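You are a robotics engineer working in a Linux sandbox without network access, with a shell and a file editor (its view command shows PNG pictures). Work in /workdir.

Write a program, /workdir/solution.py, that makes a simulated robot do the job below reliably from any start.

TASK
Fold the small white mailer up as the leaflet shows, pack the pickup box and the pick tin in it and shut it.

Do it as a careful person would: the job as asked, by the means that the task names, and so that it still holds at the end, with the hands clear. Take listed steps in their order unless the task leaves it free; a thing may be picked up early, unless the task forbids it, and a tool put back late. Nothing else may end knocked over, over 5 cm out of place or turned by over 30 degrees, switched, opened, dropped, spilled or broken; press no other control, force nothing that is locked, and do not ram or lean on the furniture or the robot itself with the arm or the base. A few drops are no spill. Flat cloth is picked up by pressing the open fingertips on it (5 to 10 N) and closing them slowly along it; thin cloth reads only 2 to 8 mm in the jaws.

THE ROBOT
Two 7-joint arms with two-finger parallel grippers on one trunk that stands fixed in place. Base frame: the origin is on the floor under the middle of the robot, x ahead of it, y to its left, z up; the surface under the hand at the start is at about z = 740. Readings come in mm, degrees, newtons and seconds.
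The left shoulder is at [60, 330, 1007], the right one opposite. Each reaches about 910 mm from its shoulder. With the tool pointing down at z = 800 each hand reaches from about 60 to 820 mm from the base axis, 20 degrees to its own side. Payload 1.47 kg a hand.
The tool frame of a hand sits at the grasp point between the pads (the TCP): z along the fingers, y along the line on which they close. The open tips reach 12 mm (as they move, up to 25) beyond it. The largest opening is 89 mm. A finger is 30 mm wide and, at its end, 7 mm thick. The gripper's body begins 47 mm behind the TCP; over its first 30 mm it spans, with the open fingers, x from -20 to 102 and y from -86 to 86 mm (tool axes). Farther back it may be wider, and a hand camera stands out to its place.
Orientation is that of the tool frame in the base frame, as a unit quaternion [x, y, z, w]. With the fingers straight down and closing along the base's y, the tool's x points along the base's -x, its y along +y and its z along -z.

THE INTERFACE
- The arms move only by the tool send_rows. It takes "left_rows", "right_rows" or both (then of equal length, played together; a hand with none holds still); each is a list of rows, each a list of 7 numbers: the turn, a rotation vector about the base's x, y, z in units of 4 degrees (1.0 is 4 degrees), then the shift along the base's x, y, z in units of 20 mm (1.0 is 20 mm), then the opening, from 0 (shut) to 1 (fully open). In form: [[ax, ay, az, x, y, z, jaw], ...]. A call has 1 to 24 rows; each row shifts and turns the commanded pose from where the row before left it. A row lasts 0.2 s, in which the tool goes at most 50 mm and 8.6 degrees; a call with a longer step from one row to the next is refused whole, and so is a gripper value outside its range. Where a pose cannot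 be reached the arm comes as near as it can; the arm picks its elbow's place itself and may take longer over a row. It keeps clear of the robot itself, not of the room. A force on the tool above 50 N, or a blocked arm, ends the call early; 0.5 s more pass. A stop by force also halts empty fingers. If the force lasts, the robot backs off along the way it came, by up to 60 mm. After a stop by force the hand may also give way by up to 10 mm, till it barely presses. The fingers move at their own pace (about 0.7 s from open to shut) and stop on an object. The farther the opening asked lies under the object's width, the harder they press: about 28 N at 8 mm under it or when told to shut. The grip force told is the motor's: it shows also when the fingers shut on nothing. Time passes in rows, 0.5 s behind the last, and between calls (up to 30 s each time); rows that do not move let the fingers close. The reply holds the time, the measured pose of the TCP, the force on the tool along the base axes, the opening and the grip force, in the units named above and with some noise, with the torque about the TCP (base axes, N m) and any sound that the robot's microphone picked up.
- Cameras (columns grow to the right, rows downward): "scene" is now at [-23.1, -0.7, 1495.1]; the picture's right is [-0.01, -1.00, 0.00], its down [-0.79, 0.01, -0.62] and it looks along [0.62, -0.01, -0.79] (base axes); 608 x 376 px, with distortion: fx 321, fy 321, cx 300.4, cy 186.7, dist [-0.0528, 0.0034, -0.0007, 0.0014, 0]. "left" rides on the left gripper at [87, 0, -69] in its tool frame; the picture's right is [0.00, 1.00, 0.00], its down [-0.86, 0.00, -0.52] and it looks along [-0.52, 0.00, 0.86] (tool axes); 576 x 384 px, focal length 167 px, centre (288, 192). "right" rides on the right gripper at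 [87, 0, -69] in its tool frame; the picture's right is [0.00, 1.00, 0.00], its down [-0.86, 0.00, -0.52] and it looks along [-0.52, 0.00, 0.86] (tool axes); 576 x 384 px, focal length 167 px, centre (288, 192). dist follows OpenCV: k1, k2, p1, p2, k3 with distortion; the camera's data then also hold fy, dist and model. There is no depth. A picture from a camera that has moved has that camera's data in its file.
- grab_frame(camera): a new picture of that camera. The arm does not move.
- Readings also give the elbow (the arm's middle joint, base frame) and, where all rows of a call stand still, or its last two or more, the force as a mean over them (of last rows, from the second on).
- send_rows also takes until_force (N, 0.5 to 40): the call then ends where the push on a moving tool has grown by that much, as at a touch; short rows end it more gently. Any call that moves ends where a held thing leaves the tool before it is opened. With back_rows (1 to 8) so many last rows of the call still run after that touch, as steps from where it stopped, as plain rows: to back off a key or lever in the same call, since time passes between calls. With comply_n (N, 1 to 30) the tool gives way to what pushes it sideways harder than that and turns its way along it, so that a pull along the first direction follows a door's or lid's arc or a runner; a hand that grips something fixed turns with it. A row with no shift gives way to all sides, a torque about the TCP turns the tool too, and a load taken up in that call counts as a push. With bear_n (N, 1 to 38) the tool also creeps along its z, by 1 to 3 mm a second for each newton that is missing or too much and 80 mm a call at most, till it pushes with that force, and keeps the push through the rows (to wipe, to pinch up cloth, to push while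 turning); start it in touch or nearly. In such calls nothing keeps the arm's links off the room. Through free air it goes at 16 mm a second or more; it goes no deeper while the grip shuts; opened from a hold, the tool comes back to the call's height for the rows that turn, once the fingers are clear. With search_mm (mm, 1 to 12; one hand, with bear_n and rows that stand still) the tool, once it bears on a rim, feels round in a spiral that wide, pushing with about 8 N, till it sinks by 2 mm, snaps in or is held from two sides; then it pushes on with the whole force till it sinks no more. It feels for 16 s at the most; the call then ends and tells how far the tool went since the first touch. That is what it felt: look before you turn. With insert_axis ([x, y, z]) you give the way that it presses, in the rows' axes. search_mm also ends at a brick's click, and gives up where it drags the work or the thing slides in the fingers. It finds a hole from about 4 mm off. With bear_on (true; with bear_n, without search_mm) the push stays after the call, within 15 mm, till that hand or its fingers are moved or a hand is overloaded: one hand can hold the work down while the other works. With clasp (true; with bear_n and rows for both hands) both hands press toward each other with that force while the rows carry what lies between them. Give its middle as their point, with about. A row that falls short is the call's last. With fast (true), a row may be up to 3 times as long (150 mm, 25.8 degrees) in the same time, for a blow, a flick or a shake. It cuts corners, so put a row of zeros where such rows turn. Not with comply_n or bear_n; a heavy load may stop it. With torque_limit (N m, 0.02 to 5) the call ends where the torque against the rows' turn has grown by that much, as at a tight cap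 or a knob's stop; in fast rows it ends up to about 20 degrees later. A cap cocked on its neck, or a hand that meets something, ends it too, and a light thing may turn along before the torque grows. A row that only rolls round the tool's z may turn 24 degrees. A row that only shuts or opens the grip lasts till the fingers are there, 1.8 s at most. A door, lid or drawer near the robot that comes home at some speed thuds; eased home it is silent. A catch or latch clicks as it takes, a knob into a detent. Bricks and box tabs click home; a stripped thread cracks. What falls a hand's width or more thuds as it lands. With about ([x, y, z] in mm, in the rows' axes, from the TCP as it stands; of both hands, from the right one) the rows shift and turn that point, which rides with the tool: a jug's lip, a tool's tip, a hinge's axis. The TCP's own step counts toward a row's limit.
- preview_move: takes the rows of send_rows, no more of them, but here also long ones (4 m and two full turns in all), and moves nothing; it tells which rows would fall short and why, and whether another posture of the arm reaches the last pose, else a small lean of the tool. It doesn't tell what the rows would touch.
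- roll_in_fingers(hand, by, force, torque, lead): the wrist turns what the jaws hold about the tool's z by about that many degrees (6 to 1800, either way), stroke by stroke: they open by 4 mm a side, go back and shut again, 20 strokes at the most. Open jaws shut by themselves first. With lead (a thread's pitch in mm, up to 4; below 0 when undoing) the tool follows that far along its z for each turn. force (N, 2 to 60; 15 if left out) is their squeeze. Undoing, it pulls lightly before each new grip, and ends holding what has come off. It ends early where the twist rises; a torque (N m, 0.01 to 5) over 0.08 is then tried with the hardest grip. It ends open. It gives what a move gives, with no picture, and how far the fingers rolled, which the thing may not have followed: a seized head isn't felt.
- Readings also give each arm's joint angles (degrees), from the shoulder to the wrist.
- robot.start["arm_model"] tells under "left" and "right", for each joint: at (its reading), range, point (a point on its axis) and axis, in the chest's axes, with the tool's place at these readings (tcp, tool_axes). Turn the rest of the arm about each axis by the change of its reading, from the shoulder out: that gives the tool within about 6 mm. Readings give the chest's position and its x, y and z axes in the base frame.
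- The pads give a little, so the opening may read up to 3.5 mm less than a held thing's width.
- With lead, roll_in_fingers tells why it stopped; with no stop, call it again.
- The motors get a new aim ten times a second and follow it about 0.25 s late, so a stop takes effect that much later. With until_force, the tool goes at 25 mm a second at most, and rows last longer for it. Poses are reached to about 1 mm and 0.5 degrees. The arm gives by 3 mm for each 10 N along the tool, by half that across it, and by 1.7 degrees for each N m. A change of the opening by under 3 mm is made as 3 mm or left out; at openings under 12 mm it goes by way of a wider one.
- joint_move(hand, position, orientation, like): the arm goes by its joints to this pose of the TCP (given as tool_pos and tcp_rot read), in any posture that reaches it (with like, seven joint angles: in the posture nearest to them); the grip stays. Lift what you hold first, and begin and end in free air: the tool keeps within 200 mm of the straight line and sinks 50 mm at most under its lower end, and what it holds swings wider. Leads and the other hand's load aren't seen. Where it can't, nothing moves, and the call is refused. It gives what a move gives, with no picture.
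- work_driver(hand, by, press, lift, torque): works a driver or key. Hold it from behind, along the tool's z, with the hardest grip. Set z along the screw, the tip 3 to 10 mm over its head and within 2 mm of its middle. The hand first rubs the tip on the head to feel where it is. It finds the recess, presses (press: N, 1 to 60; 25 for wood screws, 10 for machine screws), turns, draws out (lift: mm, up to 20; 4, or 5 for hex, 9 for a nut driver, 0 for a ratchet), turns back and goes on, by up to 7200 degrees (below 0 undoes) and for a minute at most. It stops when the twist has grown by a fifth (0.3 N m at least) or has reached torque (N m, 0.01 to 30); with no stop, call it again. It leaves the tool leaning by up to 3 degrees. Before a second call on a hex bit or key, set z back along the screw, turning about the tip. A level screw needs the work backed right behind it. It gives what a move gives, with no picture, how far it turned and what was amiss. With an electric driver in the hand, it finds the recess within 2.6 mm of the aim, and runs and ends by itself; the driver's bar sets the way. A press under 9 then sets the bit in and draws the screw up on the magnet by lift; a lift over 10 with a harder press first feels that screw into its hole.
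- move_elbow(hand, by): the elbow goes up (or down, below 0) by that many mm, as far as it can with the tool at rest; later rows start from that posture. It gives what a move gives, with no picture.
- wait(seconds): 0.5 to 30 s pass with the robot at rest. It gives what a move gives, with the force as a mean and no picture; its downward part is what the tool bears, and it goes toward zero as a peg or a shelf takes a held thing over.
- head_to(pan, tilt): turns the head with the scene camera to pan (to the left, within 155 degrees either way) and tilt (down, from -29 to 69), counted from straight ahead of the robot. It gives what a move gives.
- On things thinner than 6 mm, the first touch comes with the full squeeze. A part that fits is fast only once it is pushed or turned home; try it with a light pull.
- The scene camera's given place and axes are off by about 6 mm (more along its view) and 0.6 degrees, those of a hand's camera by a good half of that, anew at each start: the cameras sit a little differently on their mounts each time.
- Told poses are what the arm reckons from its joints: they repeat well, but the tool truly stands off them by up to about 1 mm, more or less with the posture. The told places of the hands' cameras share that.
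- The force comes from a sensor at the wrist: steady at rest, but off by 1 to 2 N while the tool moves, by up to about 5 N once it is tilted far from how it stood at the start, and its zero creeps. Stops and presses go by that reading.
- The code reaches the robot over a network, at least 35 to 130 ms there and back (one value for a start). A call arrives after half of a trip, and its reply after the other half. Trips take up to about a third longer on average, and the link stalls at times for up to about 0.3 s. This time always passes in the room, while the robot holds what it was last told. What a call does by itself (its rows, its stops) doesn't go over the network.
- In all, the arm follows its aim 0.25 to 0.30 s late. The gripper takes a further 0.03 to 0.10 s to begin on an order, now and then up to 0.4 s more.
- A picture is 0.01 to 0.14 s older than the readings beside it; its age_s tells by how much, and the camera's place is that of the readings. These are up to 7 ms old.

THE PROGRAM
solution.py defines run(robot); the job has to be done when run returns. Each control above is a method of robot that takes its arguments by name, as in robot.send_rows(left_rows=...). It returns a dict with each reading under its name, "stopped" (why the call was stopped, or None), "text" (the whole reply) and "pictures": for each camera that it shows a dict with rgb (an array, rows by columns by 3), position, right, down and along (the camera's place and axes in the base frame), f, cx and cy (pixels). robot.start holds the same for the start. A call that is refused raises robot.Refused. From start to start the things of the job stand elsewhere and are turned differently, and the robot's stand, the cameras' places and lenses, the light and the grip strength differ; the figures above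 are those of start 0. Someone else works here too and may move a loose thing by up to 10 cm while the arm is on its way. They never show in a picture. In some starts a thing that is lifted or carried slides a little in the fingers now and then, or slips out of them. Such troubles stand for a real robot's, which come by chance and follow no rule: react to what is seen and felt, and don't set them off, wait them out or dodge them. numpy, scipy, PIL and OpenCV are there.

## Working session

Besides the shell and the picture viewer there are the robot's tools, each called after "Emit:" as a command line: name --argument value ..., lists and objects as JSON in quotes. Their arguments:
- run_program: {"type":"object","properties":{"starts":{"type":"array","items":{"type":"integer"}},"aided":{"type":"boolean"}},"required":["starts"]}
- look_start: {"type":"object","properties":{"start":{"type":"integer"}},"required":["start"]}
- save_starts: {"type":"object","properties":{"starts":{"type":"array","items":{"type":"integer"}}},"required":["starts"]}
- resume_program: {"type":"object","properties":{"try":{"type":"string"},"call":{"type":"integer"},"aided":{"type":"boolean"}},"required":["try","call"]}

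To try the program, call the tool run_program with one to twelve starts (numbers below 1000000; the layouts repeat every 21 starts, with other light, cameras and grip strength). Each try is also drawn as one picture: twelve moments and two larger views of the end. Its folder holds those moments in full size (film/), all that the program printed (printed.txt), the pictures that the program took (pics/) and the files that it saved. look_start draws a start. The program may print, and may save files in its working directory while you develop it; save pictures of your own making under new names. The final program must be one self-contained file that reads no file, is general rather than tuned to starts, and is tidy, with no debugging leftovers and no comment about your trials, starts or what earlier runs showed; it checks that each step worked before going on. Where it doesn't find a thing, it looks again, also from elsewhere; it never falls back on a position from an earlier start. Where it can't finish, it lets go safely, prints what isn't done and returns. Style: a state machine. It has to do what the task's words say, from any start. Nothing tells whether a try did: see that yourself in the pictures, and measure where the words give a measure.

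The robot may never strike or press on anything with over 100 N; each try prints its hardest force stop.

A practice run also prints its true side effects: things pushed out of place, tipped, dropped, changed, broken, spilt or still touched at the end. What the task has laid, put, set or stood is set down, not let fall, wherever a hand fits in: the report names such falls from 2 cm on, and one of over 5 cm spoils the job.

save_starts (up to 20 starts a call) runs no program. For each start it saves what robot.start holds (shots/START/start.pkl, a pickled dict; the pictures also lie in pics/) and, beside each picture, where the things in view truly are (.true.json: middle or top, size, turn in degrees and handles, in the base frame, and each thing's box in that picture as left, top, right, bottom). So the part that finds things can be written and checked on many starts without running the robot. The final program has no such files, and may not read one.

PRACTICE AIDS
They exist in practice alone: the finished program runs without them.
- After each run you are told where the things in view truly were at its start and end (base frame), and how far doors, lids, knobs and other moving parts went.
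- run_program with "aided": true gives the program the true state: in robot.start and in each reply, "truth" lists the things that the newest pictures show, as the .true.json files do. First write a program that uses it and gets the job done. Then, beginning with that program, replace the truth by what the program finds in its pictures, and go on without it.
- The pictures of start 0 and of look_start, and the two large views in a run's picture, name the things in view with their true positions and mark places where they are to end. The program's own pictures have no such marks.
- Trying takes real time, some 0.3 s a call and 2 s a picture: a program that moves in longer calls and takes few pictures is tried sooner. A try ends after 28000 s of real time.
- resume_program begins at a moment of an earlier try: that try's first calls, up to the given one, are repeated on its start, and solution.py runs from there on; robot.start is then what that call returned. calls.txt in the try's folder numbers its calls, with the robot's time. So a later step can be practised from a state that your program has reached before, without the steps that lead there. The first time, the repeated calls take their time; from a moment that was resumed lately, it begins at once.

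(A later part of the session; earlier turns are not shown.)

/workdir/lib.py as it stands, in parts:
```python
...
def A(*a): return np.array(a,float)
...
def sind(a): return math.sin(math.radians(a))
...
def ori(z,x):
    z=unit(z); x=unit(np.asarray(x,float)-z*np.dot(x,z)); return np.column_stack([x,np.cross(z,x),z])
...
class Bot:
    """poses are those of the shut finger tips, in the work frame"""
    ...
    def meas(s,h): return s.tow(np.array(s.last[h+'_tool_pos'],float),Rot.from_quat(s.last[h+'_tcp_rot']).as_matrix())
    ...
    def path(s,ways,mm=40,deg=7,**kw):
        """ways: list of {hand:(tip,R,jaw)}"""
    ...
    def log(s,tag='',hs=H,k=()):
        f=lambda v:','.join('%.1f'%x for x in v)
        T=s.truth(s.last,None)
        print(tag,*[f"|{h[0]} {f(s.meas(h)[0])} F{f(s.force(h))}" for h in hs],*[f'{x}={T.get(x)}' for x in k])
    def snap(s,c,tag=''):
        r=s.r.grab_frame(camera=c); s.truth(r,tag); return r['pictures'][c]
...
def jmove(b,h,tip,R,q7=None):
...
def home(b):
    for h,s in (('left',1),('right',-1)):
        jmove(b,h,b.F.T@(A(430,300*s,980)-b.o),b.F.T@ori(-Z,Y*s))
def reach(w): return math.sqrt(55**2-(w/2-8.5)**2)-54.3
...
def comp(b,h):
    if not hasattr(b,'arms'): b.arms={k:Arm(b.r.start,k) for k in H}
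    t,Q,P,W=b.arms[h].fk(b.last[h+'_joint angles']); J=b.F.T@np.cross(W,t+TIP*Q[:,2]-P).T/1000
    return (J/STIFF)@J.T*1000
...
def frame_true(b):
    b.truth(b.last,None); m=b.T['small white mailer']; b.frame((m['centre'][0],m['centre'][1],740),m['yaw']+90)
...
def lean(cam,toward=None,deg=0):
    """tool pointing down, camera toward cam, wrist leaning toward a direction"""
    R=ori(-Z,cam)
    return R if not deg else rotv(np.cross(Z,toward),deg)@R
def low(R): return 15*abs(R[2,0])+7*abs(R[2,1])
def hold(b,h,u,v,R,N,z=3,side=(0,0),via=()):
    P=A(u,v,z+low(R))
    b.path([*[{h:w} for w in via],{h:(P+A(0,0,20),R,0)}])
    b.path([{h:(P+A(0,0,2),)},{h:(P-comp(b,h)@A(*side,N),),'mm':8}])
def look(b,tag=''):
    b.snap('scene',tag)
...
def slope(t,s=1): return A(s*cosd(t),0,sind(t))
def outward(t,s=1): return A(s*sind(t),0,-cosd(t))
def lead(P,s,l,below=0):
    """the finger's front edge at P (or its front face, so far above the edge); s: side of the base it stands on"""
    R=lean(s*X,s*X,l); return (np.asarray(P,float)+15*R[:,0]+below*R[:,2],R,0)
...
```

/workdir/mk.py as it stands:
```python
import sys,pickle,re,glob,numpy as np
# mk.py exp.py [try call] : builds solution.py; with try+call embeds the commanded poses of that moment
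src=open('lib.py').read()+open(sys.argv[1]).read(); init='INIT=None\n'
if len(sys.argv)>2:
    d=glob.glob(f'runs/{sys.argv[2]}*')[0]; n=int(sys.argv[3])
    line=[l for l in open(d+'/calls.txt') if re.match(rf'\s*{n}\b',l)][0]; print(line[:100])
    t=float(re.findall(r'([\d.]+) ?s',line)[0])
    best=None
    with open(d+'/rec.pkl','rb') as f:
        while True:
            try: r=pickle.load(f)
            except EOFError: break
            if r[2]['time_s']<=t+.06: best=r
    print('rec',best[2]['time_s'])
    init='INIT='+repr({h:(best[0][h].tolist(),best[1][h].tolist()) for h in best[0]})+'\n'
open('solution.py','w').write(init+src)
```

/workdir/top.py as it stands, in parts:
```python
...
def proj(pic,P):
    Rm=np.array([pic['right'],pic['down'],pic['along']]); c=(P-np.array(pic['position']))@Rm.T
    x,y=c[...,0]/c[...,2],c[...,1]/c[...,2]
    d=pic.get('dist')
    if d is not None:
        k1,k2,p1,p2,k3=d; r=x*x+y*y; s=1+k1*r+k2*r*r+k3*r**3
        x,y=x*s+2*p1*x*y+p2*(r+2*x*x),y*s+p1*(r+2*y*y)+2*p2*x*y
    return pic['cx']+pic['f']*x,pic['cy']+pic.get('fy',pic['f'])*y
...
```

Emit:
run_program --starts '[16]' --aided true

```text
start 16: the program ran to its end; ended at 58 s after 28 calls; force stops 0; side effects: pk box lid is still touched; pk box flap is still touched; picture: runs/022_start16/film.png
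truly, at the start (base frame, mm): small white mailer middle [471.0, -55.0, 741.0], turned -97.0 degrees; pickup box middle [539.0, 278.0, 749.0], turned -98.0 degrees; small white mailer inside top [475.0, -56.0, 743.0], turned -97.0 degrees; pick tin middle [532.0, -305.0, 748.0], turned 9.0 degrees; small white mailer left inner wall middle [494.0, 127.0, 741.0], turned to 0.0 degrees (shut 90.0, open 0.0); small white mailer left wall top middle [490.0, 95.0, 741.0], turned to 0.0 degrees (shut 90.0, open 0.0); small white mailer left front ear middle [403.0, 63.0, 741.0], turned to -0.0 degrees (shut 90.0, open 0.0); small white mailer left outer wall middle [486.0, 62.0, 741.0], turned to -0.0 degrees (shut 90.0, open 0.0); small white mailer right inner wall middle [449.0, -237.0, 741.0], turned to 0.0 degrees (shut 90.0, open 0.0); small white mailer right wall top middle [453.0, -205.0, 741.0], turned to 0.0 degrees (shut 90.0, open 0.0); small white mailer right outer wall middle [457.0, -172.0, 741.0], turned to -0.0 degrees (shut 90.0, open 0.0); small white mailer right front ear middle [376.0, -153.0, 741.0], turned to -0.0 degrees (shut 90.0, open 0.0); small white mailer left back ear middle [566.0, 43.0, 741.0], turned to 0.0 degrees (shut 90.0, open 0.0); small white mailer right back ear middle [539.0, -173.0, 741.0], turned to 0.0 degrees (shut 90.0, open 0.0); small white mailer front wall middle [389.0, -45.0, 741.0], turned to 0.0 degrees (shut 90.0, open 0.0); small white mailer left lid wing middle [648.0, 22.0, 741.0], turned to 0.0 degrees (shut 90.0, open 0.0)
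truly, at the end (base frame, mm): small white mailer middle [509.0, -112.0, 917.0], turned -64.0 degrees; pickup box middle [539.0, 278.0, 749.0], turned -98.0 degrees; small white mailer inside top [510.0, -111.0, 921.0], turned -64.0 degrees; pick tin middle [532.0, -305.0, 748.0], turned 9.0 degrees; small white mailer lid middle [500.0, -117.0, 1059.0], turned to -32.9 degrees (shut 90.0, open 0.0); small white mailer back wall middle [521.0, -106.0, 984.0], turned to 74.7 degrees (shut 90.0, open 0.0); small white mailer left lid wing middle [457.0, -28.0, 1060.0], turned to 0.0 degrees (shut 90.0, open 0.0); small white mailer right lid wing middle [543.0, -206.0, 1059.0], turned to 0.0 degrees (shut 90.0, open 0.0); small white mailer tuck flap middle [491.0, -122.0, 1136.0], turned to 4.5 degrees (shut 90.0, open 0.0); small white mailer left back ear middle [486.0, -8.0, 992.0], turned to -37.5 degrees (shut 90.0, open 0.0); small white mailer right back ear middle [577.0, -194.0, 991.0], turned to -37.3 degrees (shut 90.0, open 0.0); small white mailer left inner wall middle [429.0, 53.0, 918.0], turned to 0.0 degrees (shut 90.0, open 0.0); small white mailer left outer wall middle [457.0, -5.0, 918.0], turned to -0.0 degrees (shut 90.0, open 0.0); small white mailer right outer wall middle [560.0, -218.0, 916.0], turned to 0.3 degrees (shut 90.0, open 0.0); small white mailer left wall top middle [443.0, 24.0, 918.0], turned to 0.1 degrees (shut 90.0, open 0.0); small white mailer left front ear middle [417.0, -35.0, 851.0], turned to 0.1 degrees (shut 90.0, open 0.0)
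truly, parts that move: small white mailer left inner wall turns from 90 (shut) to 0 (open) degrees: 0 at the start, 0 to 0 on the way, 0 at the end; small white mailer left wall top turns from 90 (shut) to 0 (open) degrees: 0 at the start, 0 to 0.1 on the way, 0.1 at the end; small white mailer left front ear turns from 90 (shut) to 0 (open) degrees: -0 at the start, -0 to 0.1 on the way, 0.1 at the end; small white mailer left outer wall turns from 90 (shut) to 0 (open) degrees: -0 at the start, -0 to 0.1 on the way, -0 at the end; small white mailer right inner wall turns from 90 (shut) to 0 (open) degrees: 0 at the start, 0 to 0 on the way, 0 at the end; small white mailer right wall top turns from 90 (shut) to 0 (open) degrees: 0 at the start, 0 to 0.1 on the way, 0.1 at the end; small white mailer right outer wall turns from 90 (shut) to 0 (open) degrees: -0 at the start, -0 to 0.3 on the way, 0.3 at the end; small white mailer right front ear turns from 90 (shut) to 0 (open) degrees: -0 at the start, -0 to 0.1 on the way, 0.1 at the end
   T  M=471,-55,741/-7/0
caged |l -64.0,149.1,0.4 F-5.9,6.8,9.1 |r 72.6,-142.1,0.7 F3.9,-4.6,3.4
moved |l 66.8,214.4,-0.1 F-1.8,3.2,5.2 |r -106.7,-53.5,0.4 F0.8,-7.0,7.7 M=455,29,742/-64/0
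   T  M=455,29,742/-65/0
push |r 283.4,0.6,0.9 F9.8,0.5,2.7 bw=-0.0 l=0.0 tuck=-0.0
top |r 248.4,-0.2,108.8 F4.7,-1.1,1.9 bw=10.4 l=25.5 tuck=6.6
off |r 298.8,0.1,64.6 F0.1,0.4,0.4 bw=-0.0 l=4.9 tuck=0.4
lid |r 101.7,0.6,137.8 F1.7,0.5,2.5 bw=40.5 l=54.2 tuck=1.5
down |r 213.9,0.7,8.5 F-0.5,0.1,0.4 bw=15.9 l=22.8 tuck=1.4
in |r 136.3,2.0,11.8 F3.3,-0.2,5.3 bw=-0.0 l=65.0 tuck=7.7
f25 |r 129.5,2.7,19.8 F12.7,0.3,4.4 bw=7.4 l=63.6 tuck=-0.9
f60 |r 113.5,3.5,50.2 F17.9,-1.3,10.9 bw=39.9 l=33.9 tuck=-7.3
f100 |r 60.3,3.4,58.1 F1.9,0.3,8.5 bw=113.8 l=-50.6 tuck=1.2
f140 |l -31.4,-2.5,8.8 F-6.0,0.7,24.3 |r 26.5,4.3,46.4 F2.6,-3.6,17.7 bw=144.0 l=-67.2 tuck=-3.5
f155 |l -31.4,-2.5,8.8 F-5.3,0.8,23.9 |r 18.1,6.3,38.5 F1.5,-3.2,21.1 bw=152.9 l=-69.5 tuck=-3.9
f170 |l -31.4,-2.5,8.8 F-5.3,0.8,23.9 |r 11.7,7.6,29.6 F-0.7,-3.8,25.3 bw=161.6 l=-71.8 tuck=-3.9
f182 |l -31.3,-2.6,8.8 F-10.2,-0.3,21.9 |r 12.8,10.2,25.8 F6.2,-6.6,36.7 bw=161.5 l=-73.3 tuck=4.4
rest |r 106.4,0.1,38.9 F-2.1,3.3,-0.5 bw=79.7 l=-27.8 tuck=15.6 M=452,33,742/-65/0
   T  M=509,-111,917/26/54 bw=74.7 l=-32.9 lbe=-37.5 rbe=-37.3 tuck=4.5
```

```bash
cd /workdir && ls runs/022_start16/film; python3 -c "
import cv2,glob,numpy as np
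fs=sorted(glob.glob('runs/022_start16/film/*.png'))
ims=[cv2.imread(f) for f in fs]; print([i.shape for i in ims])
ims=[cv2.resize(i[30:290,170:470],None,fx=1.7,fy=1.7,interpolation=cv2.INTER_CUBIC) for i in ims[6:12]]
cv2.imwrite('v/a.png',np.vstack([np.hstack(ims[:3]),np.hstack(ims[3:])]))"
```

```text
00_0s.png
01_6s.png
02_11s.png
03_20s.png
04_21s.png
05_27s.png
06_34s.png
07_39s.png
08_46s.png
09_58s.png
10_58s.png
11_58s.png
[(400, 640, 3), (400, 640, 3), (400, 640, 3), (400, 640, 3), (400, 640, 3), (400, 640, 3), (400, 640, 3), (400, 640, 3), (400, 640, 3), (400, 640, 3), (400, 640, 3), (400, 640, 3)]
```

View /workdir/v/a.png

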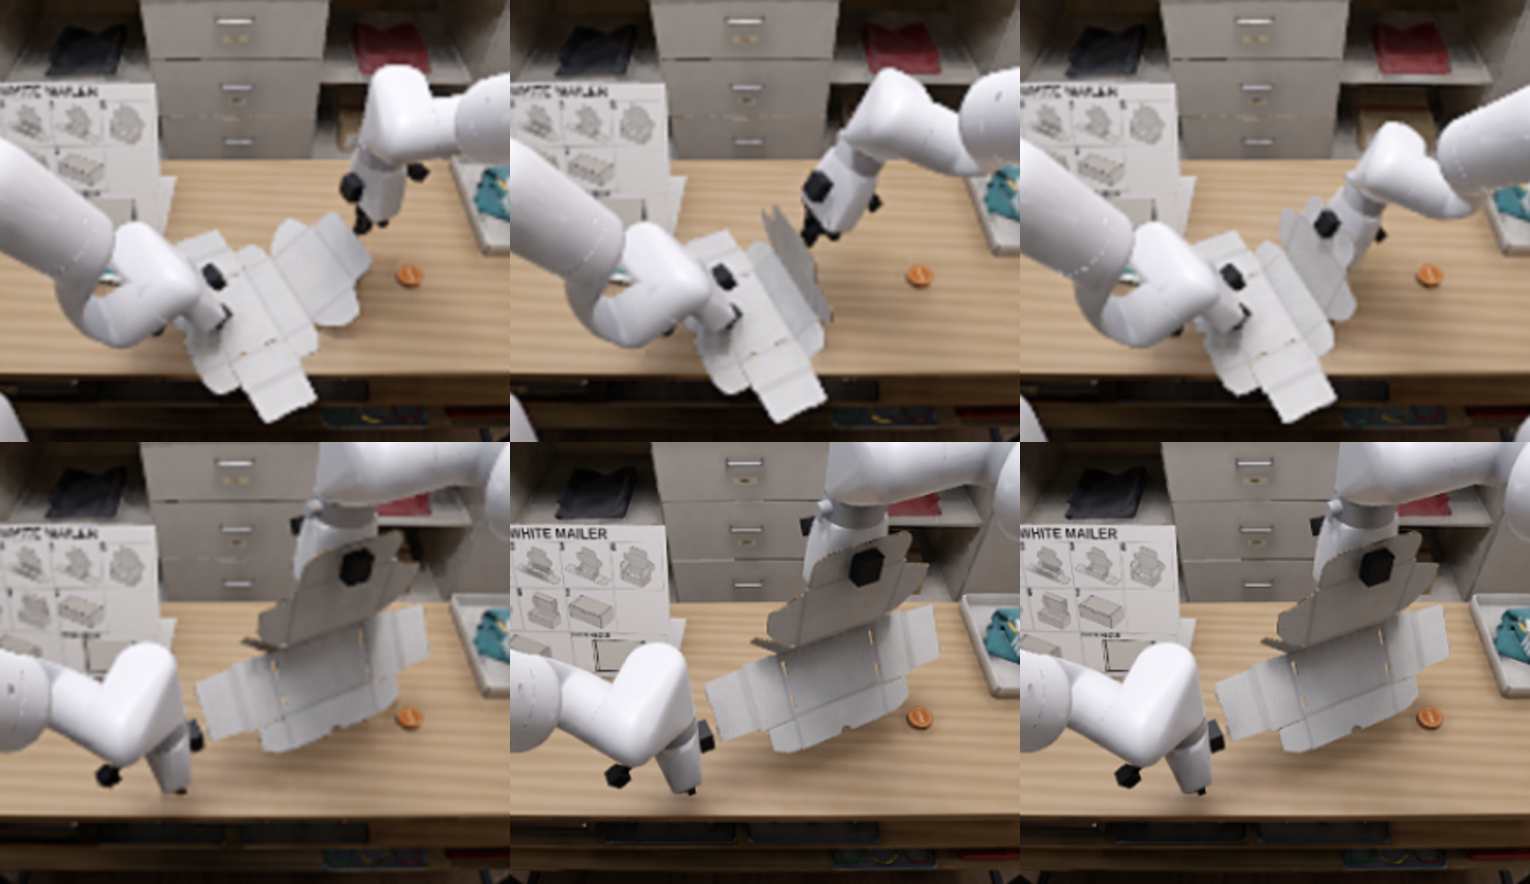

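```bash
cd /workdir && cat > e2.py <<'E'
def run(robot):
    b=Bot(robot); home(b); robot.head_to(pan=0,tilt=20)
    p=b.snap('scene'); c=np.array(p['position']); a=np.array(p['along']); r=np.array(p['right']); d=np.array(p['down'])
    tip=c+a*420+d*110+r*0
    for x,j in ((r,0),(a,0),(a,1),(-a,0)):
        R=ori(d,x)
        try: jmove(b,'right',tip,R)
        except robot.Refused as e: print(e); continue
        b.path([{'right':(None,None,j),'n':4}])
        p=b.snap('scene'); print(b.meas('right'))
        np.savez(f'hand{int(b.last["time_s"])}.npz',rgb=p['rgb'],tip=b.meas('right')[0],R=b.meas('right')[1],**{k:p[k] for k in('position','right','down','along','f','cx','cy','dist','fy')})
E
python3 mk.py e2.py
```

```text
(no output)
```

Emit:
run_program --starts '[16]'

```text
start 16: the program ran to its end; ended at 13 s after 8 calls; force stops 0; side effects: none; picture: runs/023_start16/film.png
truly, at the start (base frame, mm): small white mailer middle [471.0, -55.0, 741.0], turned -97.0 degrees; pickup box middle [539.0, 278.0, 749.0], turned -98.0 degrees; small white mailer inside top [475.0, -56.0, 743.0], turned -97.0 degrees; pick tin middle [532.0, -305.0, 748.0], turned 9.0 degrees; small white mailer left inner wall middle [494.0, 127.0, 741.0], turned to 0.0 degrees (shut 90.0, open 0.0); small white mailer left wall top middle [490.0, 95.0, 741.0], turned to 0.0 degrees (shut 90.0, open 0.0); small white mailer left front ear middle [403.0, 63.0, 741.0], turned to -0.0 degrees (shut 90.0, open 0.0); small white mailer left outer wall middle [486.0, 62.0, 741.0], turned to -0.0 degrees (shut 90.0, open 0.0); small white mailer right inner wall middle [449.0, -237.0, 741.0], turned to 0.0 degrees (shut 90.0, open 0.0); small white mailer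 right wall top middle [453.0, -205.0, 741.0], turned to 0.0 degrees (shut 90.0, open 0.0); small white mailer right outer wall middle [457.0, -172.0, 741.0], turned to -0.0 degrees (shut 90.0, open 0.0); small white mailer right front ear middle [376.0, -153.0, 741.0], turned to -0.0 degrees (shut 90.0, open 0.0); small white mailer left back ear middle [566.0, 43.0, 741.0], turned to 0.0 degrees (shut 90.0, open 0.0); small white mailer right back ear middle [539.0, -173.0, 741.0], turned to 0.0 degrees (shut 90.0, open 0.0); small white mailer front wall middle [389.0, -45.0, 741.0], turned to 0.0 degrees (shut 90.0, open 0.0); small white mailer left lid wing middle [648.0, 22.0, 741.0], turned to 0.0 degrees (shut 90.0, open 0.0)
truly, at the end (base frame, mm): small white mailer middle [471.0, -55.0, 741.0], turned -97.0 degrees; pickup box middle [539.0, 278.0, 749.0], turned -98.0 degrees; small white mailer inside top [475.0, -56.0, 743.0], turned -97.0 degrees; pick tin middle [532.0, -305.0, 748.0], turned 9.0 degrees; small white mailer right inner wall middle [449.0, -237.0, 741.0], turned to 0.0 degrees (shut 90.0, open 0.0); small white mailer right wall top middle [453.0, -205.0, 741.0], turned to 0.0 degrees (shut 90.0, open 0.0); small white mailer right outer wall middle [457.0, -172.0, 741.0], turned to -0.0 degrees (shut 90.0, open 0.0); small white mailer right front ear middle [376.0, -153.0, 741.0], turned to -0.0 degrees (shut 90.0, open 0.0); small white mailer right back ear middle [539.0, -173.0, 741.0], turned to 0.0 degrees (shut 90.0, open 0.0); small white mailer left inner wall middle [494.0, 127.0, 741.0], turned to 0.0 degrees (shut 90.0, open 0.0); small white mailer left wall top middle [490.0, 95.0, 741.0], turned to 0.0 degrees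 (shut 90.0, open 0.0); small white mailer right lid wing middle [624.0, -173.0, 741.0], turned to 0.0 degrees (shut 90.0, open 0.0); small white mailer left front ear middle [403.0, 63.0, 741.0], turned to -0.0 degrees (shut 90.0, open 0.0); small white mailer left outer wall middle [486.0, 62.0, 741.0], turned to -0.0 degrees (shut 90.0, open 0.0); small white mailer front wall middle [389.0, -45.0, 741.0], turned to 0.0 degrees (shut 90.0, open 0.0); small white mailer back wall middle [554.0, -65.0, 741.0], turned to -0.0 degrees (shut 90.0, open 0.0)
truly, parts that move: small white mailer left inner wall turns from 90 (shut) to 0 (open) degrees: 0 at the start, 0 to 0 on the way, 0 at the end; small white mailer left wall top turns from 90 (shut) to 0 (open) degrees: 0 at the start, 0 to 0 on the way, 0 at the end; small white mailer left front ear turns from 90 (shut) to 0 (open) degrees: -0 at the start, -0 to -0 on the way, -0 at the end; small white mailer left outer wall turns from 90 (shut) to 0 (open) degrees: -0 at the start, -0 to -0 on the way, -0 at the end; small white mailer right inner wall turns from 90 (shut) to 0 (open) degrees: 0 at the start, 0 to 0 on the way, 0 at the end; small white mailer right wall top turns from 90 (shut) to 0 (open) degrees: 0 at the start, 0 to 0 on the way, 0 at the end; small white mailer right outer wall turns from 90 (shut) to 0 (open) degrees: -0 at the start, -0 to -0 on the way, -0 at the end; small white mailer right front ear turns from 90 (shut) to 0 (open) degrees: -0 at the start, -0 to -0 on the way, -0 at the end
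   T  
it found no way there; nothing moved
it found no way there; nothing moved
it found no way there; nothing moved
it found no way there; nothing moved
```

```bash
cd /workdir && sed -i 's/pan=0,tilt=20/pan=-25,tilt=32/; s/tip=c+a\*420+d\*110+r\*0/tip=c+a*470+d*150+r*0/' e2.py && python3 mk.py e2.py
```

```text
(no output)
```

Emit:
run_program --starts '[16]' --aided true

```text
start 16: the program ran to its end; ended at 30 s after 16 calls; force stops 0; side effects: none; picture: runs/024_start16/film.png
truly, at the start (base frame, mm): small white mailer middle [471.0, -55.0, 741.0], turned -97.0 degrees; pickup box middle [539.0, 278.0, 749.0], turned -98.0 degrees; small white mailer inside top [475.0, -56.0, 743.0], turned -97.0 degrees; pick tin middle [532.0, -305.0, 748.0], turned 9.0 degrees; small white mailer left inner wall middle [494.0, 127.0, 741.0], turned to 0.0 degrees (shut 90.0, open 0.0); small white mailer left wall top middle [490.0, 95.0, 741.0], turned to 0.0 degrees (shut 90.0, open 0.0); small white mailer left front ear middle [403.0, 63.0, 741.0], turned to -0.0 degrees (shut 90.0, open 0.0); small white mailer left outer wall middle [486.0, 62.0, 741.0], turned to -0.0 degrees (shut 90.0, open 0.0); small white mailer right inner wall middle [449.0, -237.0, 741.0], turned to 0.0 degrees (shut 90.0, open 0.0); small white mailer right wall top middle [453.0, -205.0, 741.0], turned to 0.0 degrees (shut 90.0, open 0.0); small white mailer right outer wall middle [457.0, -172.0, 741.0], turned to -0.0 degrees (shut 90.0, open 0.0); small white mailer right front ear middle [376.0, -153.0, 741.0], turned to -0.0 degrees (shut 90.0, open 0.0); small white mailer left back ear middle [566.0, 43.0, 741.0], turned to 0.0 degrees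 (shut 90.0, open 0.0); small white mailer right back ear middle [539.0, -173.0, 741.0], turned to 0.0 degrees (shut 90.0, open 0.0); small white mailer front wall middle [389.0, -45.0, 741.0], turned to 0.0 degrees (shut 90.0, open 0.0); small white mailer left lid wing middle [648.0, 22.0, 741.0], turned to 0.0 degrees (shut 90.0, open 0.0)
truly, at the end (base frame, mm): small white mailer middle [471.0, -55.0, 741.0], turned -97.0 degrees; pickup box middle [539.0, 278.0, 749.0], turned -98.0 degrees; small white mailer inside top [475.0, -56.0, 743.0], turned -97.0 degrees; pick tin middle [532.0, -305.0, 748.0], turned 9.0 degrees; small white mailer left inner wall middle [494.0, 127.0, 741.0], turned to 0.0 degrees (shut 90.0, open 0.0); small white mailer left wall top middle [490.0, 95.0, 741.0], turned to 0.0 degrees (shut 90.0, open 0.0); small white mailer left front ear middle [403.0, 63.0, 741.0], turned to -0.0 degrees (shut 90.0, open 0.0); small white mailer left outer wall middle [486.0, 62.0, 741.0], turned to -0.0 degrees (shut 90.0, open 0.0); mailer leaflet middle [749.0, 396.0, 873.0], turned -93.0 degrees; small white mailer left back ear middle [566.0, 43.0, 741.0], turned to 0.0 degrees (shut 90.0, open 0.0); small white mailer front wall middle [389.0, -45.0, 741.0], turned to 0.0 degrees (shut 90.0, open 0.0); small white mailer right front ear middle [376.0, -153.0, 741.0], turned to -0.0 degrees (shut 90.0, open 0.0); small white mailer left lid wing middle [648.0, 22.0, 741.0], turned to 0.0 degrees (shut 90.0, open 0.0); valve tray middle [475.0, 195.0, 579.0], turned -90.0 degrees
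truly, parts that move: small white mailer left inner wall turns from 90 (shut) to 0 (open) degrees: 0 at the start, 0 to 0 on the way, 0 at the end; small white mailer left wall top turns from 90 (shut) to 0 (open) degrees: 0 at the start, 0 to 0 on the way, 0 at the end; small white mailer left front ear turns from 90 (shut) to 0 (open) degrees: -0 at the start, -0 to -0 on the way, -0 at the end; small white mailer left outer wall turns from 90 (shut) to 0 (open) degrees: -0 at the start, -0 to -0 on the way, -0 at the end; small white mailer right inner wall turns from 90 (shut) to 0 (open) degrees: 0 at the start, 0 to 0 on the way, 0 at the end; small white mailer right wall top turns from 90 (shut) to 0 (open) degrees: 0 at the start, 0 to 0 on the way, 0 at the end; small white mailer right outer wall turns from 90 (shut) to 0 (open) degrees: -0 at the start, -0 to -0 on the way, -0 at the end; small white mailer right front ear turns from 90 (shut) to 0 (open) degrees: -0 at the start, -0 to -0 on the way, -0 at the end
   T  M=471,-55,741/-7/0
   T  M=471,-55,741/-7/0
(array([ 272.3, -174.4, 1149. ]), array([[-0.4, -0.8, -0.5],
       [-0.9,  0.4,  0.2],
       [-0. ,  0.5, -0.8]]))
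   T  M=471,-55,741/-7/0
(array([ 272.4, -174.5, 1148.8]), array([[ 0.8, -0.4, -0.5],
       [-0.4, -0.9,  0.2],
       [-0.5, -0. , -0.8]]))
   T  M=471,-55,741/-7/0
(array([ 272.4, -174.5, 1148.8]), array([[ 0.8, -0.4, -0.5],
       [-0.4, -0.9,  0.2],
       [-0.5, -0. , -0.8]]))
   T  M=471,-55,741/-7/0
(array([ 272.4, -174.5, 1149. ]), array([[-0.8,  0.4, -0.5],
       [ 0.4,  0.9,  0.2],
       [ 0.5, -0. , -0.8]]))
```

```bash
cd /workdir && cat > t.py <<'E'
import numpy as np,cv2,glob
from top import proj
ims=[]
for i,f in enumerate(sorted(glob.glob('runs/024_start16/hand*.npz'),key=lambda s:int(s.split('hand')[1][:-4]))):
    d=dict(np.load(f)); R=d['R']; ax=R[:,0] if i==0 else R[:,1]
    a=np.arange(-130,130,1/1.5); s=np.arange(320,-15,-1/1.5)
    P=d['tip']+a[None,:,None]*ax-s[:,None,None]*R[:,2]
    u,v=proj(d,P); im=cv2.remap(d['rgb'][...,::-1].copy(),u.astype('f4'),v.astype('f4'),cv2.INTER_CUBIC)
    im=(255*(im/255.)**.6).astype('u1')
    for k in range(0,320,50): cv2.line(im,(0,int((320-k)*1.5)),(400,int((320-k)*1.5)),(0,200,255),1); cv2.putText(im,str(k),(0,int((320-k)*1.5)-2),0,.45,(0,0,255))
    for k in range(-100,101,50): cv2.line(im,(int((k+130)*1.5),0),(int((k+130)*1.5),600),(0,200,255),1)
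    ims.append(im)
cv2.imwrite('v/a.png',np.hstack(ims))
E
python3 t.py
```

```text
(no output)
```

View /workdir/v/a.png

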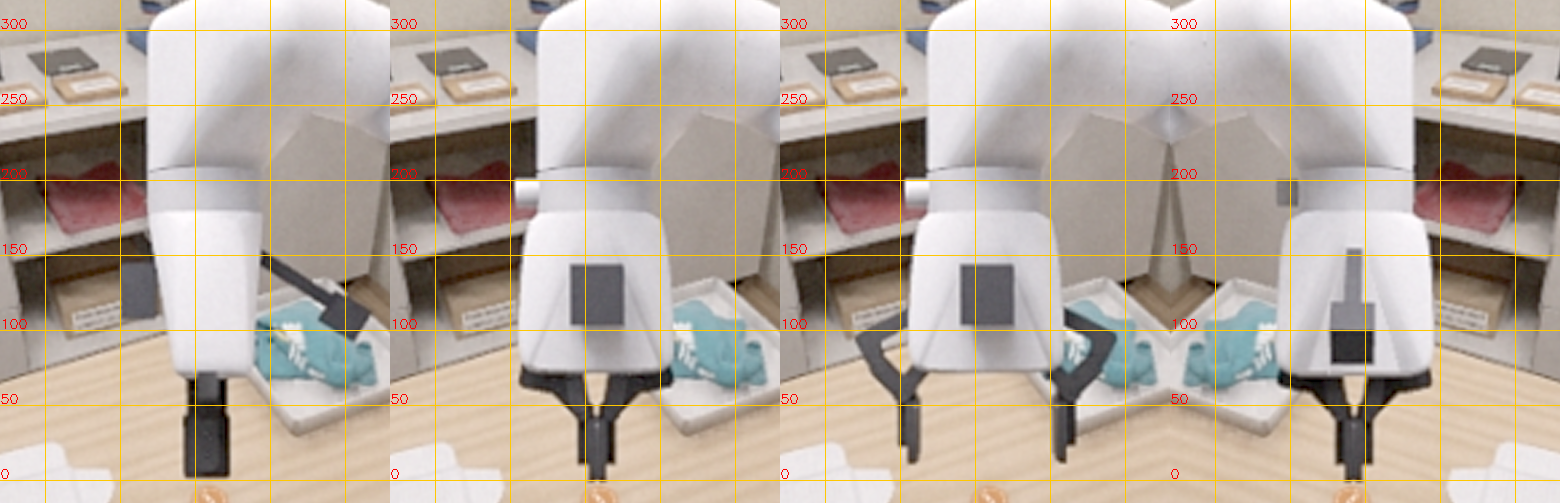

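```bash
cd /workdir
python3 - <<'E'
s=open('/workdir/lib.py').read()
s=s[:s.index('def lead(P')]
s+='''def lead(P,s,l,below=0,w=0):
    """the finger's front edge at P (or its front face, so far above the edge); s: side of the base it stands on; w: opening, then the far finger's pad"""
    R=lean(Y,s*X,l); y=-s*w/2 if w else s*6.5
    return (np.asarray(P,float)+y*R[:,1]+(below-reach(w))*R[:,2],R,w/89)
def prise(b,h,s,hinge,r,v,N,top,K=()):
    """friction lift of a flat flap by its edge"""
    R=lean(Y); E=A(s*(hinge+r+6.5),v,-1.5)
    b.path([{h:(E+A(s*9,0,30),R,0)},{h:(E+A(s*9,0,6),)},{h:(E+A(s*9,0,0),),'mm':5},{h:(E+A(s*1,0,0),),'mm':5}])
    d=-comp(b,h)@A(s*N,0,0)
    b.path([{h:(E+d,),'mm':4}]); b.log('push',[h],K)
    b.path([{h:(A(s*(hinge+6.5),v,-1.5)+r*slope(t,s)+d,),'mm':10} for t in np.linspace(0,top,9)[1:]]); b.log('top',[h],K)
    b.path([{h:(E+A(s*15,0,r*sind(top)*.6),),'mm':25}]); b.log('off',[h],K)
def back_wall(b):
    K=('bw','l','tuck'); h='right'
    b.path([{'left':((-20,0,60),lean(Y,-X,35)),h:((295,0,40),lean(Y))}])
    hold(b,'left',-20,0,lean(Y,-X,35),25)
    prise(b,h,1,54,215,0,7,33,K)
    O=A(54,0,0)
    b.path([{h:lead((290,0,60),1,25,0,70),'n':3},{h:lead((285,0,4.5),1,25,0,70),'mm':20}]+[{h:lead(O+r*slope(t),1,l,s,70),'mm':18} for t,r,s,l in ((4,213,11,25),(12,212,20,28),(24,212,26,33),(36,212,29,36))]); b.log('lid',[h],K)
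    b.path([{h:(None,None,0)}]); b.log('pinch',[h],K); print(b.last['right_width'])
    b.path([{h:(O+183*slope(t),lean(Y,X,l)),'mm':25} for t,l in ((55,30),(70,18),(85,6),(100,-5),(112,-10))]); b.log('up',H,K)
    b.path([{h:(O+183*slope(t),lean(Y,X,l)),'mm':30} for t,l in ((95,-3),(80,10),(62,28))]); b.log('back',[h],K)
    b.path([{h:(None,None,.6)},{h:(O+235*slope(58),)},{h:((260,0,150),lean(Y,X,42),0)},{h:((230,0,60),)},{h:lead((150,0,38),1,42)}]); b.log('down',[h],K)
    O=A(54,0,1.5)
    for ws in (((60,50,42),),((80,50,42),(100,50,42)),((120,51,40),(140,52,33)),((155,52,28),),((170,52,25),),((182,52,25),)):
        b.path([{h:lead(O+r*slope(t)+1.5*outward(t),1,l),'mm':12} for t,r,l in ws]); b.log(f'f{ws[-1][0]}',H if ws[0][0]>100 else [h],K)
    b.path([{h:lead(O+50*slope(t)+4*outward(t),1,l),'mm':20} for t,l in ((150,30),(120,40),(90,42))]+[{h:lead((125,0,45),1,42)}]); b.log('rest',[h],K+('M',))
'''
s=s.replace("def low(R): return 15*abs(R[2,0])+7*abs(R[2,1])","def low(R): return 15*abs(R[2,0])+6.5*abs(R[2,1])")
open('/workdir/lib.py','w').write(s)
E
cat > e1.py <<'E'
def run(robot):
    b=Bot(robot); look(b); frame_true(b)
    back_wall(b)
    b.path([{'left':((-30,0,30),)},{'left':((-135,-45,50),lean(Y)),'right':((200,0,120),)},{'right':((200,0,270),lean(Y))}])
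    look(b)
E
cat runs/022_start16/calls.txt | head -9; python3 mk.py e1.py 022 7
```

```text
1 5.7 s joint_move
2 11.1 s joint_move
3 12.3 s head_to
4 12.4 s grab_frame
5 16.4 s send_rows
6 19.9 s send_rows
7 21.1 s send_rows
8 21.2 s grab_frame
9 24.6 s send_rows
7 21.1 s send_rows

rec 21.1
```

Emit:
resume_program --try "022_start16" --call 7 --aided true

```text
start 16: the program ran to its end; ended at 61 s after 22 calls; force stops 0; side effects: none; picture: runs/025_start16/film.png
truly, at the start (base frame, mm): small white mailer middle [471.0, -55.0, 741.0], turned -97.0 degrees; pickup box middle [539.0, 278.0, 749.0], turned -98.0 degrees; small white mailer inside top [475.0, -56.0, 743.0], turned -97.0 degrees; pick tin middle [532.0, -305.0, 748.0], turned 9.0 degrees; small white mailer left inner wall middle [494.0, 127.0, 741.0], turned to 0.0 degrees (shut 90.0, open 0.0); small white mailer left wall top middle [490.0, 95.0, 741.0], turned to 0.0 degrees (shut 90.0, open 0.0); small white mailer left front ear middle [403.0, 63.0, 741.0], turned to -0.0 degrees (shut 90.0, open 0.0); small white mailer left outer wall middle [486.0, 62.0, 741.0], turned to -0.0 degrees (shut 90.0, open 0.0); small white mailer right inner wall middle [449.0, -237.0, 741.0], turned to 0.0 degrees (shut 90.0, open 0.0); small white mailer right wall top middle [453.0, -205.0, 741.0], turned to 0.0 degrees (shut 90.0, open 0.0); small white mailer right outer wall middle [457.0, -172.0, 741.0], turned to -0.0 degrees (shut 90.0, open 0.0); small white mailer right front ear middle [376.0, -153.0, 741.0], turned to -0.0 degrees (shut 90.0, open 0.0); small white mailer left back ear middle [566.0, 43.0, 741.0], turned to 0.0 degrees (shut 90.0, open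 0.0); small white mailer right back ear middle [539.0, -173.0, 741.0], turned to 0.0 degrees (shut 90.0, open 0.0); small white mailer front wall middle [389.0, -45.0, 741.0], turned to 0.0 degrees (shut 90.0, open 0.0); small white mailer left lid wing middle [648.0, 22.0, 741.0], turned to 0.0 degrees (shut 90.0, open 0.0)
truly, at the end (base frame, mm): small white mailer middle [453.0, 34.0, 742.0], turned -154.0 degrees; pickup box middle [539.0, 278.0, 749.0], turned -98.0 degrees; small white mailer inside top [454.0, 30.0, 743.0], turned -154.0 degrees; pick tin middle [532.0, -305.0, 748.0], turned 9.0 degrees; small white mailer front wall middle [416.0, 108.0, 742.0], turned to 1.1 degrees (shut 90.0, open 0.0); small white mailer right front ear middle [319.0, 60.0, 742.0], turned to 0.2 degrees (shut 90.0, open 0.0); small white mailer tuck flap middle [513.0, -92.0, 907.0], turned to -0.8 degrees (shut 90.0, open 0.0); small white mailer right outer wall middle [346.0, -18.0, 742.0], turned to 0.1 degrees (shut 90.0, open 0.0); small white mailer left front ear middle [515.0, 155.0, 742.0], turned to 0.1 degrees (shut 90.0, open 0.0); small white mailer right wall top middle [317.0, -32.0, 742.0], turned to 0.1 degrees (shut 90.0, open 0.0); small white mailer back wall middle [478.0, -20.0, 771.0], turned to 79.8 degrees (shut 90.0, open 0.0); small white mailer right inner wall middle [288.0, -46.0, 742.0], turned to 0.0 degrees (shut 90.0, open 0.0); small white mailer right back ear middle [391.0, -77.0, 767.0], turned to -36.0 degrees (shut 90.0, open 0.0); small white mailer left outer wall middle [559.0, 85.0, 742.0], turned to 0.1 degrees (shut 90.0, open 0.0); small white mailer lid middle [494.0, -51.0, 843.0], turned to -24.7 degrees (shut 90.0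, open 0.0); small white mailer right lid wing middle [405.0, -95.0, 843.0], turned to 0.0 degrees (shut 90.0, open 0.0)
truly, parts that move: small white mailer left inner wall turns from 90 (shut) to 0 (open) degrees: 0 at the start, 0 to 0 on the way, 0 at the end; small white mailer left wall top turns from 90 (shut) to 0 (open) degrees: 0 at the start, 0 to 0.1 on the way, 0.1 at the end; small white mailer left front ear turns from 90 (shut) to 0 (open) degrees: -0 at the start, -0 to 0.1 on the way, 0.1 at the end; small white mailer left outer wall turns from 90 (shut) to 0 (open) degrees: -0 at the start, -0 to 0.7 on the way, 0.1 at the end; small white mailer right inner wall turns from 90 (shut) to 0 (open) degrees: 0 at the start, 0 to 0 on the way, 0 at the end; small white mailer right wall top turns from 90 (shut) to 0 (open) degrees: 0 at the start, 0 to 0.1 on the way, 0.1 at the end; small white mailer right outer wall turns from 90 (shut) to 0 (open) degrees: -0 at the start, -0 to 0.5 on the way, 0.1 at the end; small white mailer right front ear turns from 90 (shut) to 0 (open) degrees: -0 at the start, -0 to 0.2 on the way, 0.2 at the end
   T  M=455,29,742/-65/0
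push |r 274.5,0.3,0.7 F8.3,-0.6,5.2 bw=-0.0 l=0.0 tuck=-0.0
top |r 234.4,-0.7,113.7 F3.8,-0.8,1.7 bw=12.3 l=25.1 tuck=6.4
off |r 289.5,-0.3,68.1 F-0.6,0.5,0.1 bw=-0.0 l=4.9 tuck=0.3
lid |r 176.1,-0.8,116.4 F1.3,-0.6,-0.5 bw=16.4 l=24.1 tuck=4.1
pinch |r 176.2,-0.5,117.6 F2.2,0.6,0.3 bw=24.0 l=27.4 tuck=2.8
3.1
up |l -24.1,-2.9,5.4 F-4.2,-0.9,12.1 |r -13.4,-1.9,168.9 F3.2,-0.9,-2.4 bw=102.7 l=11.6 tuck=-15.0
back |r 137.6,-0.4,162.2 F-2.7,-0.2,-4.4 bw=52.0 l=8.1 tuck=-1.8
down |r 155.0,-0.9,33.5 F0.1,-0.3,0.2 bw=45.5 l=10.6 tuck=-0.8
f60 |r 84.6,-1.2,39.6 F0.7,0.5,-0.3 bw=67.1 l=11.7 tuck=-0.8
f100 |r 52.7,-1.0,46.7 F2.2,-0.0,0.7 bw=94.0 l=11.0 tuck=-0.8
f140 |l -24.1,-2.7,4.8 F-3.8,-0.2,9.9 |r 24.3,0.2,34.9 F6.7,-1.2,5.3 bw=131.1 l=-6.1 tuck=-0.8
f155 |l -24.8,-2.7,4.4 F-4.7,0.4,8.9 |r 19.4,1.3,30.7 F11.3,-7.8,16.3 bw=138.8 l=-22.5 tuck=-0.8
f170 |l -25.1,-2.5,4.5 F-4.9,0.7,8.9 |r 15.2,1.7,25.7 F12.2,-12.0,30.4 bw=147.0 l=-38.5 tuck=-0.8
f182 |l -25.1,-2.4,4.6 F-4.4,1.7,8.4 |r 10.5,2.0,16.8 F7.8,-12.1,33.5 bw=160.8 l=-60.9 tuck=-0.8
rest |r 128.9,-0.8,40.8 F0.1,0.7,-0.3 bw=79.8 l=-24.7 tuck=-0.8 M=453,34,741/-64/0
   T  M=453,34,742/-64/0 bw=79.8 fw=1.1 l=-24.7 rbe=-36.0 tuck=-0.8
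```

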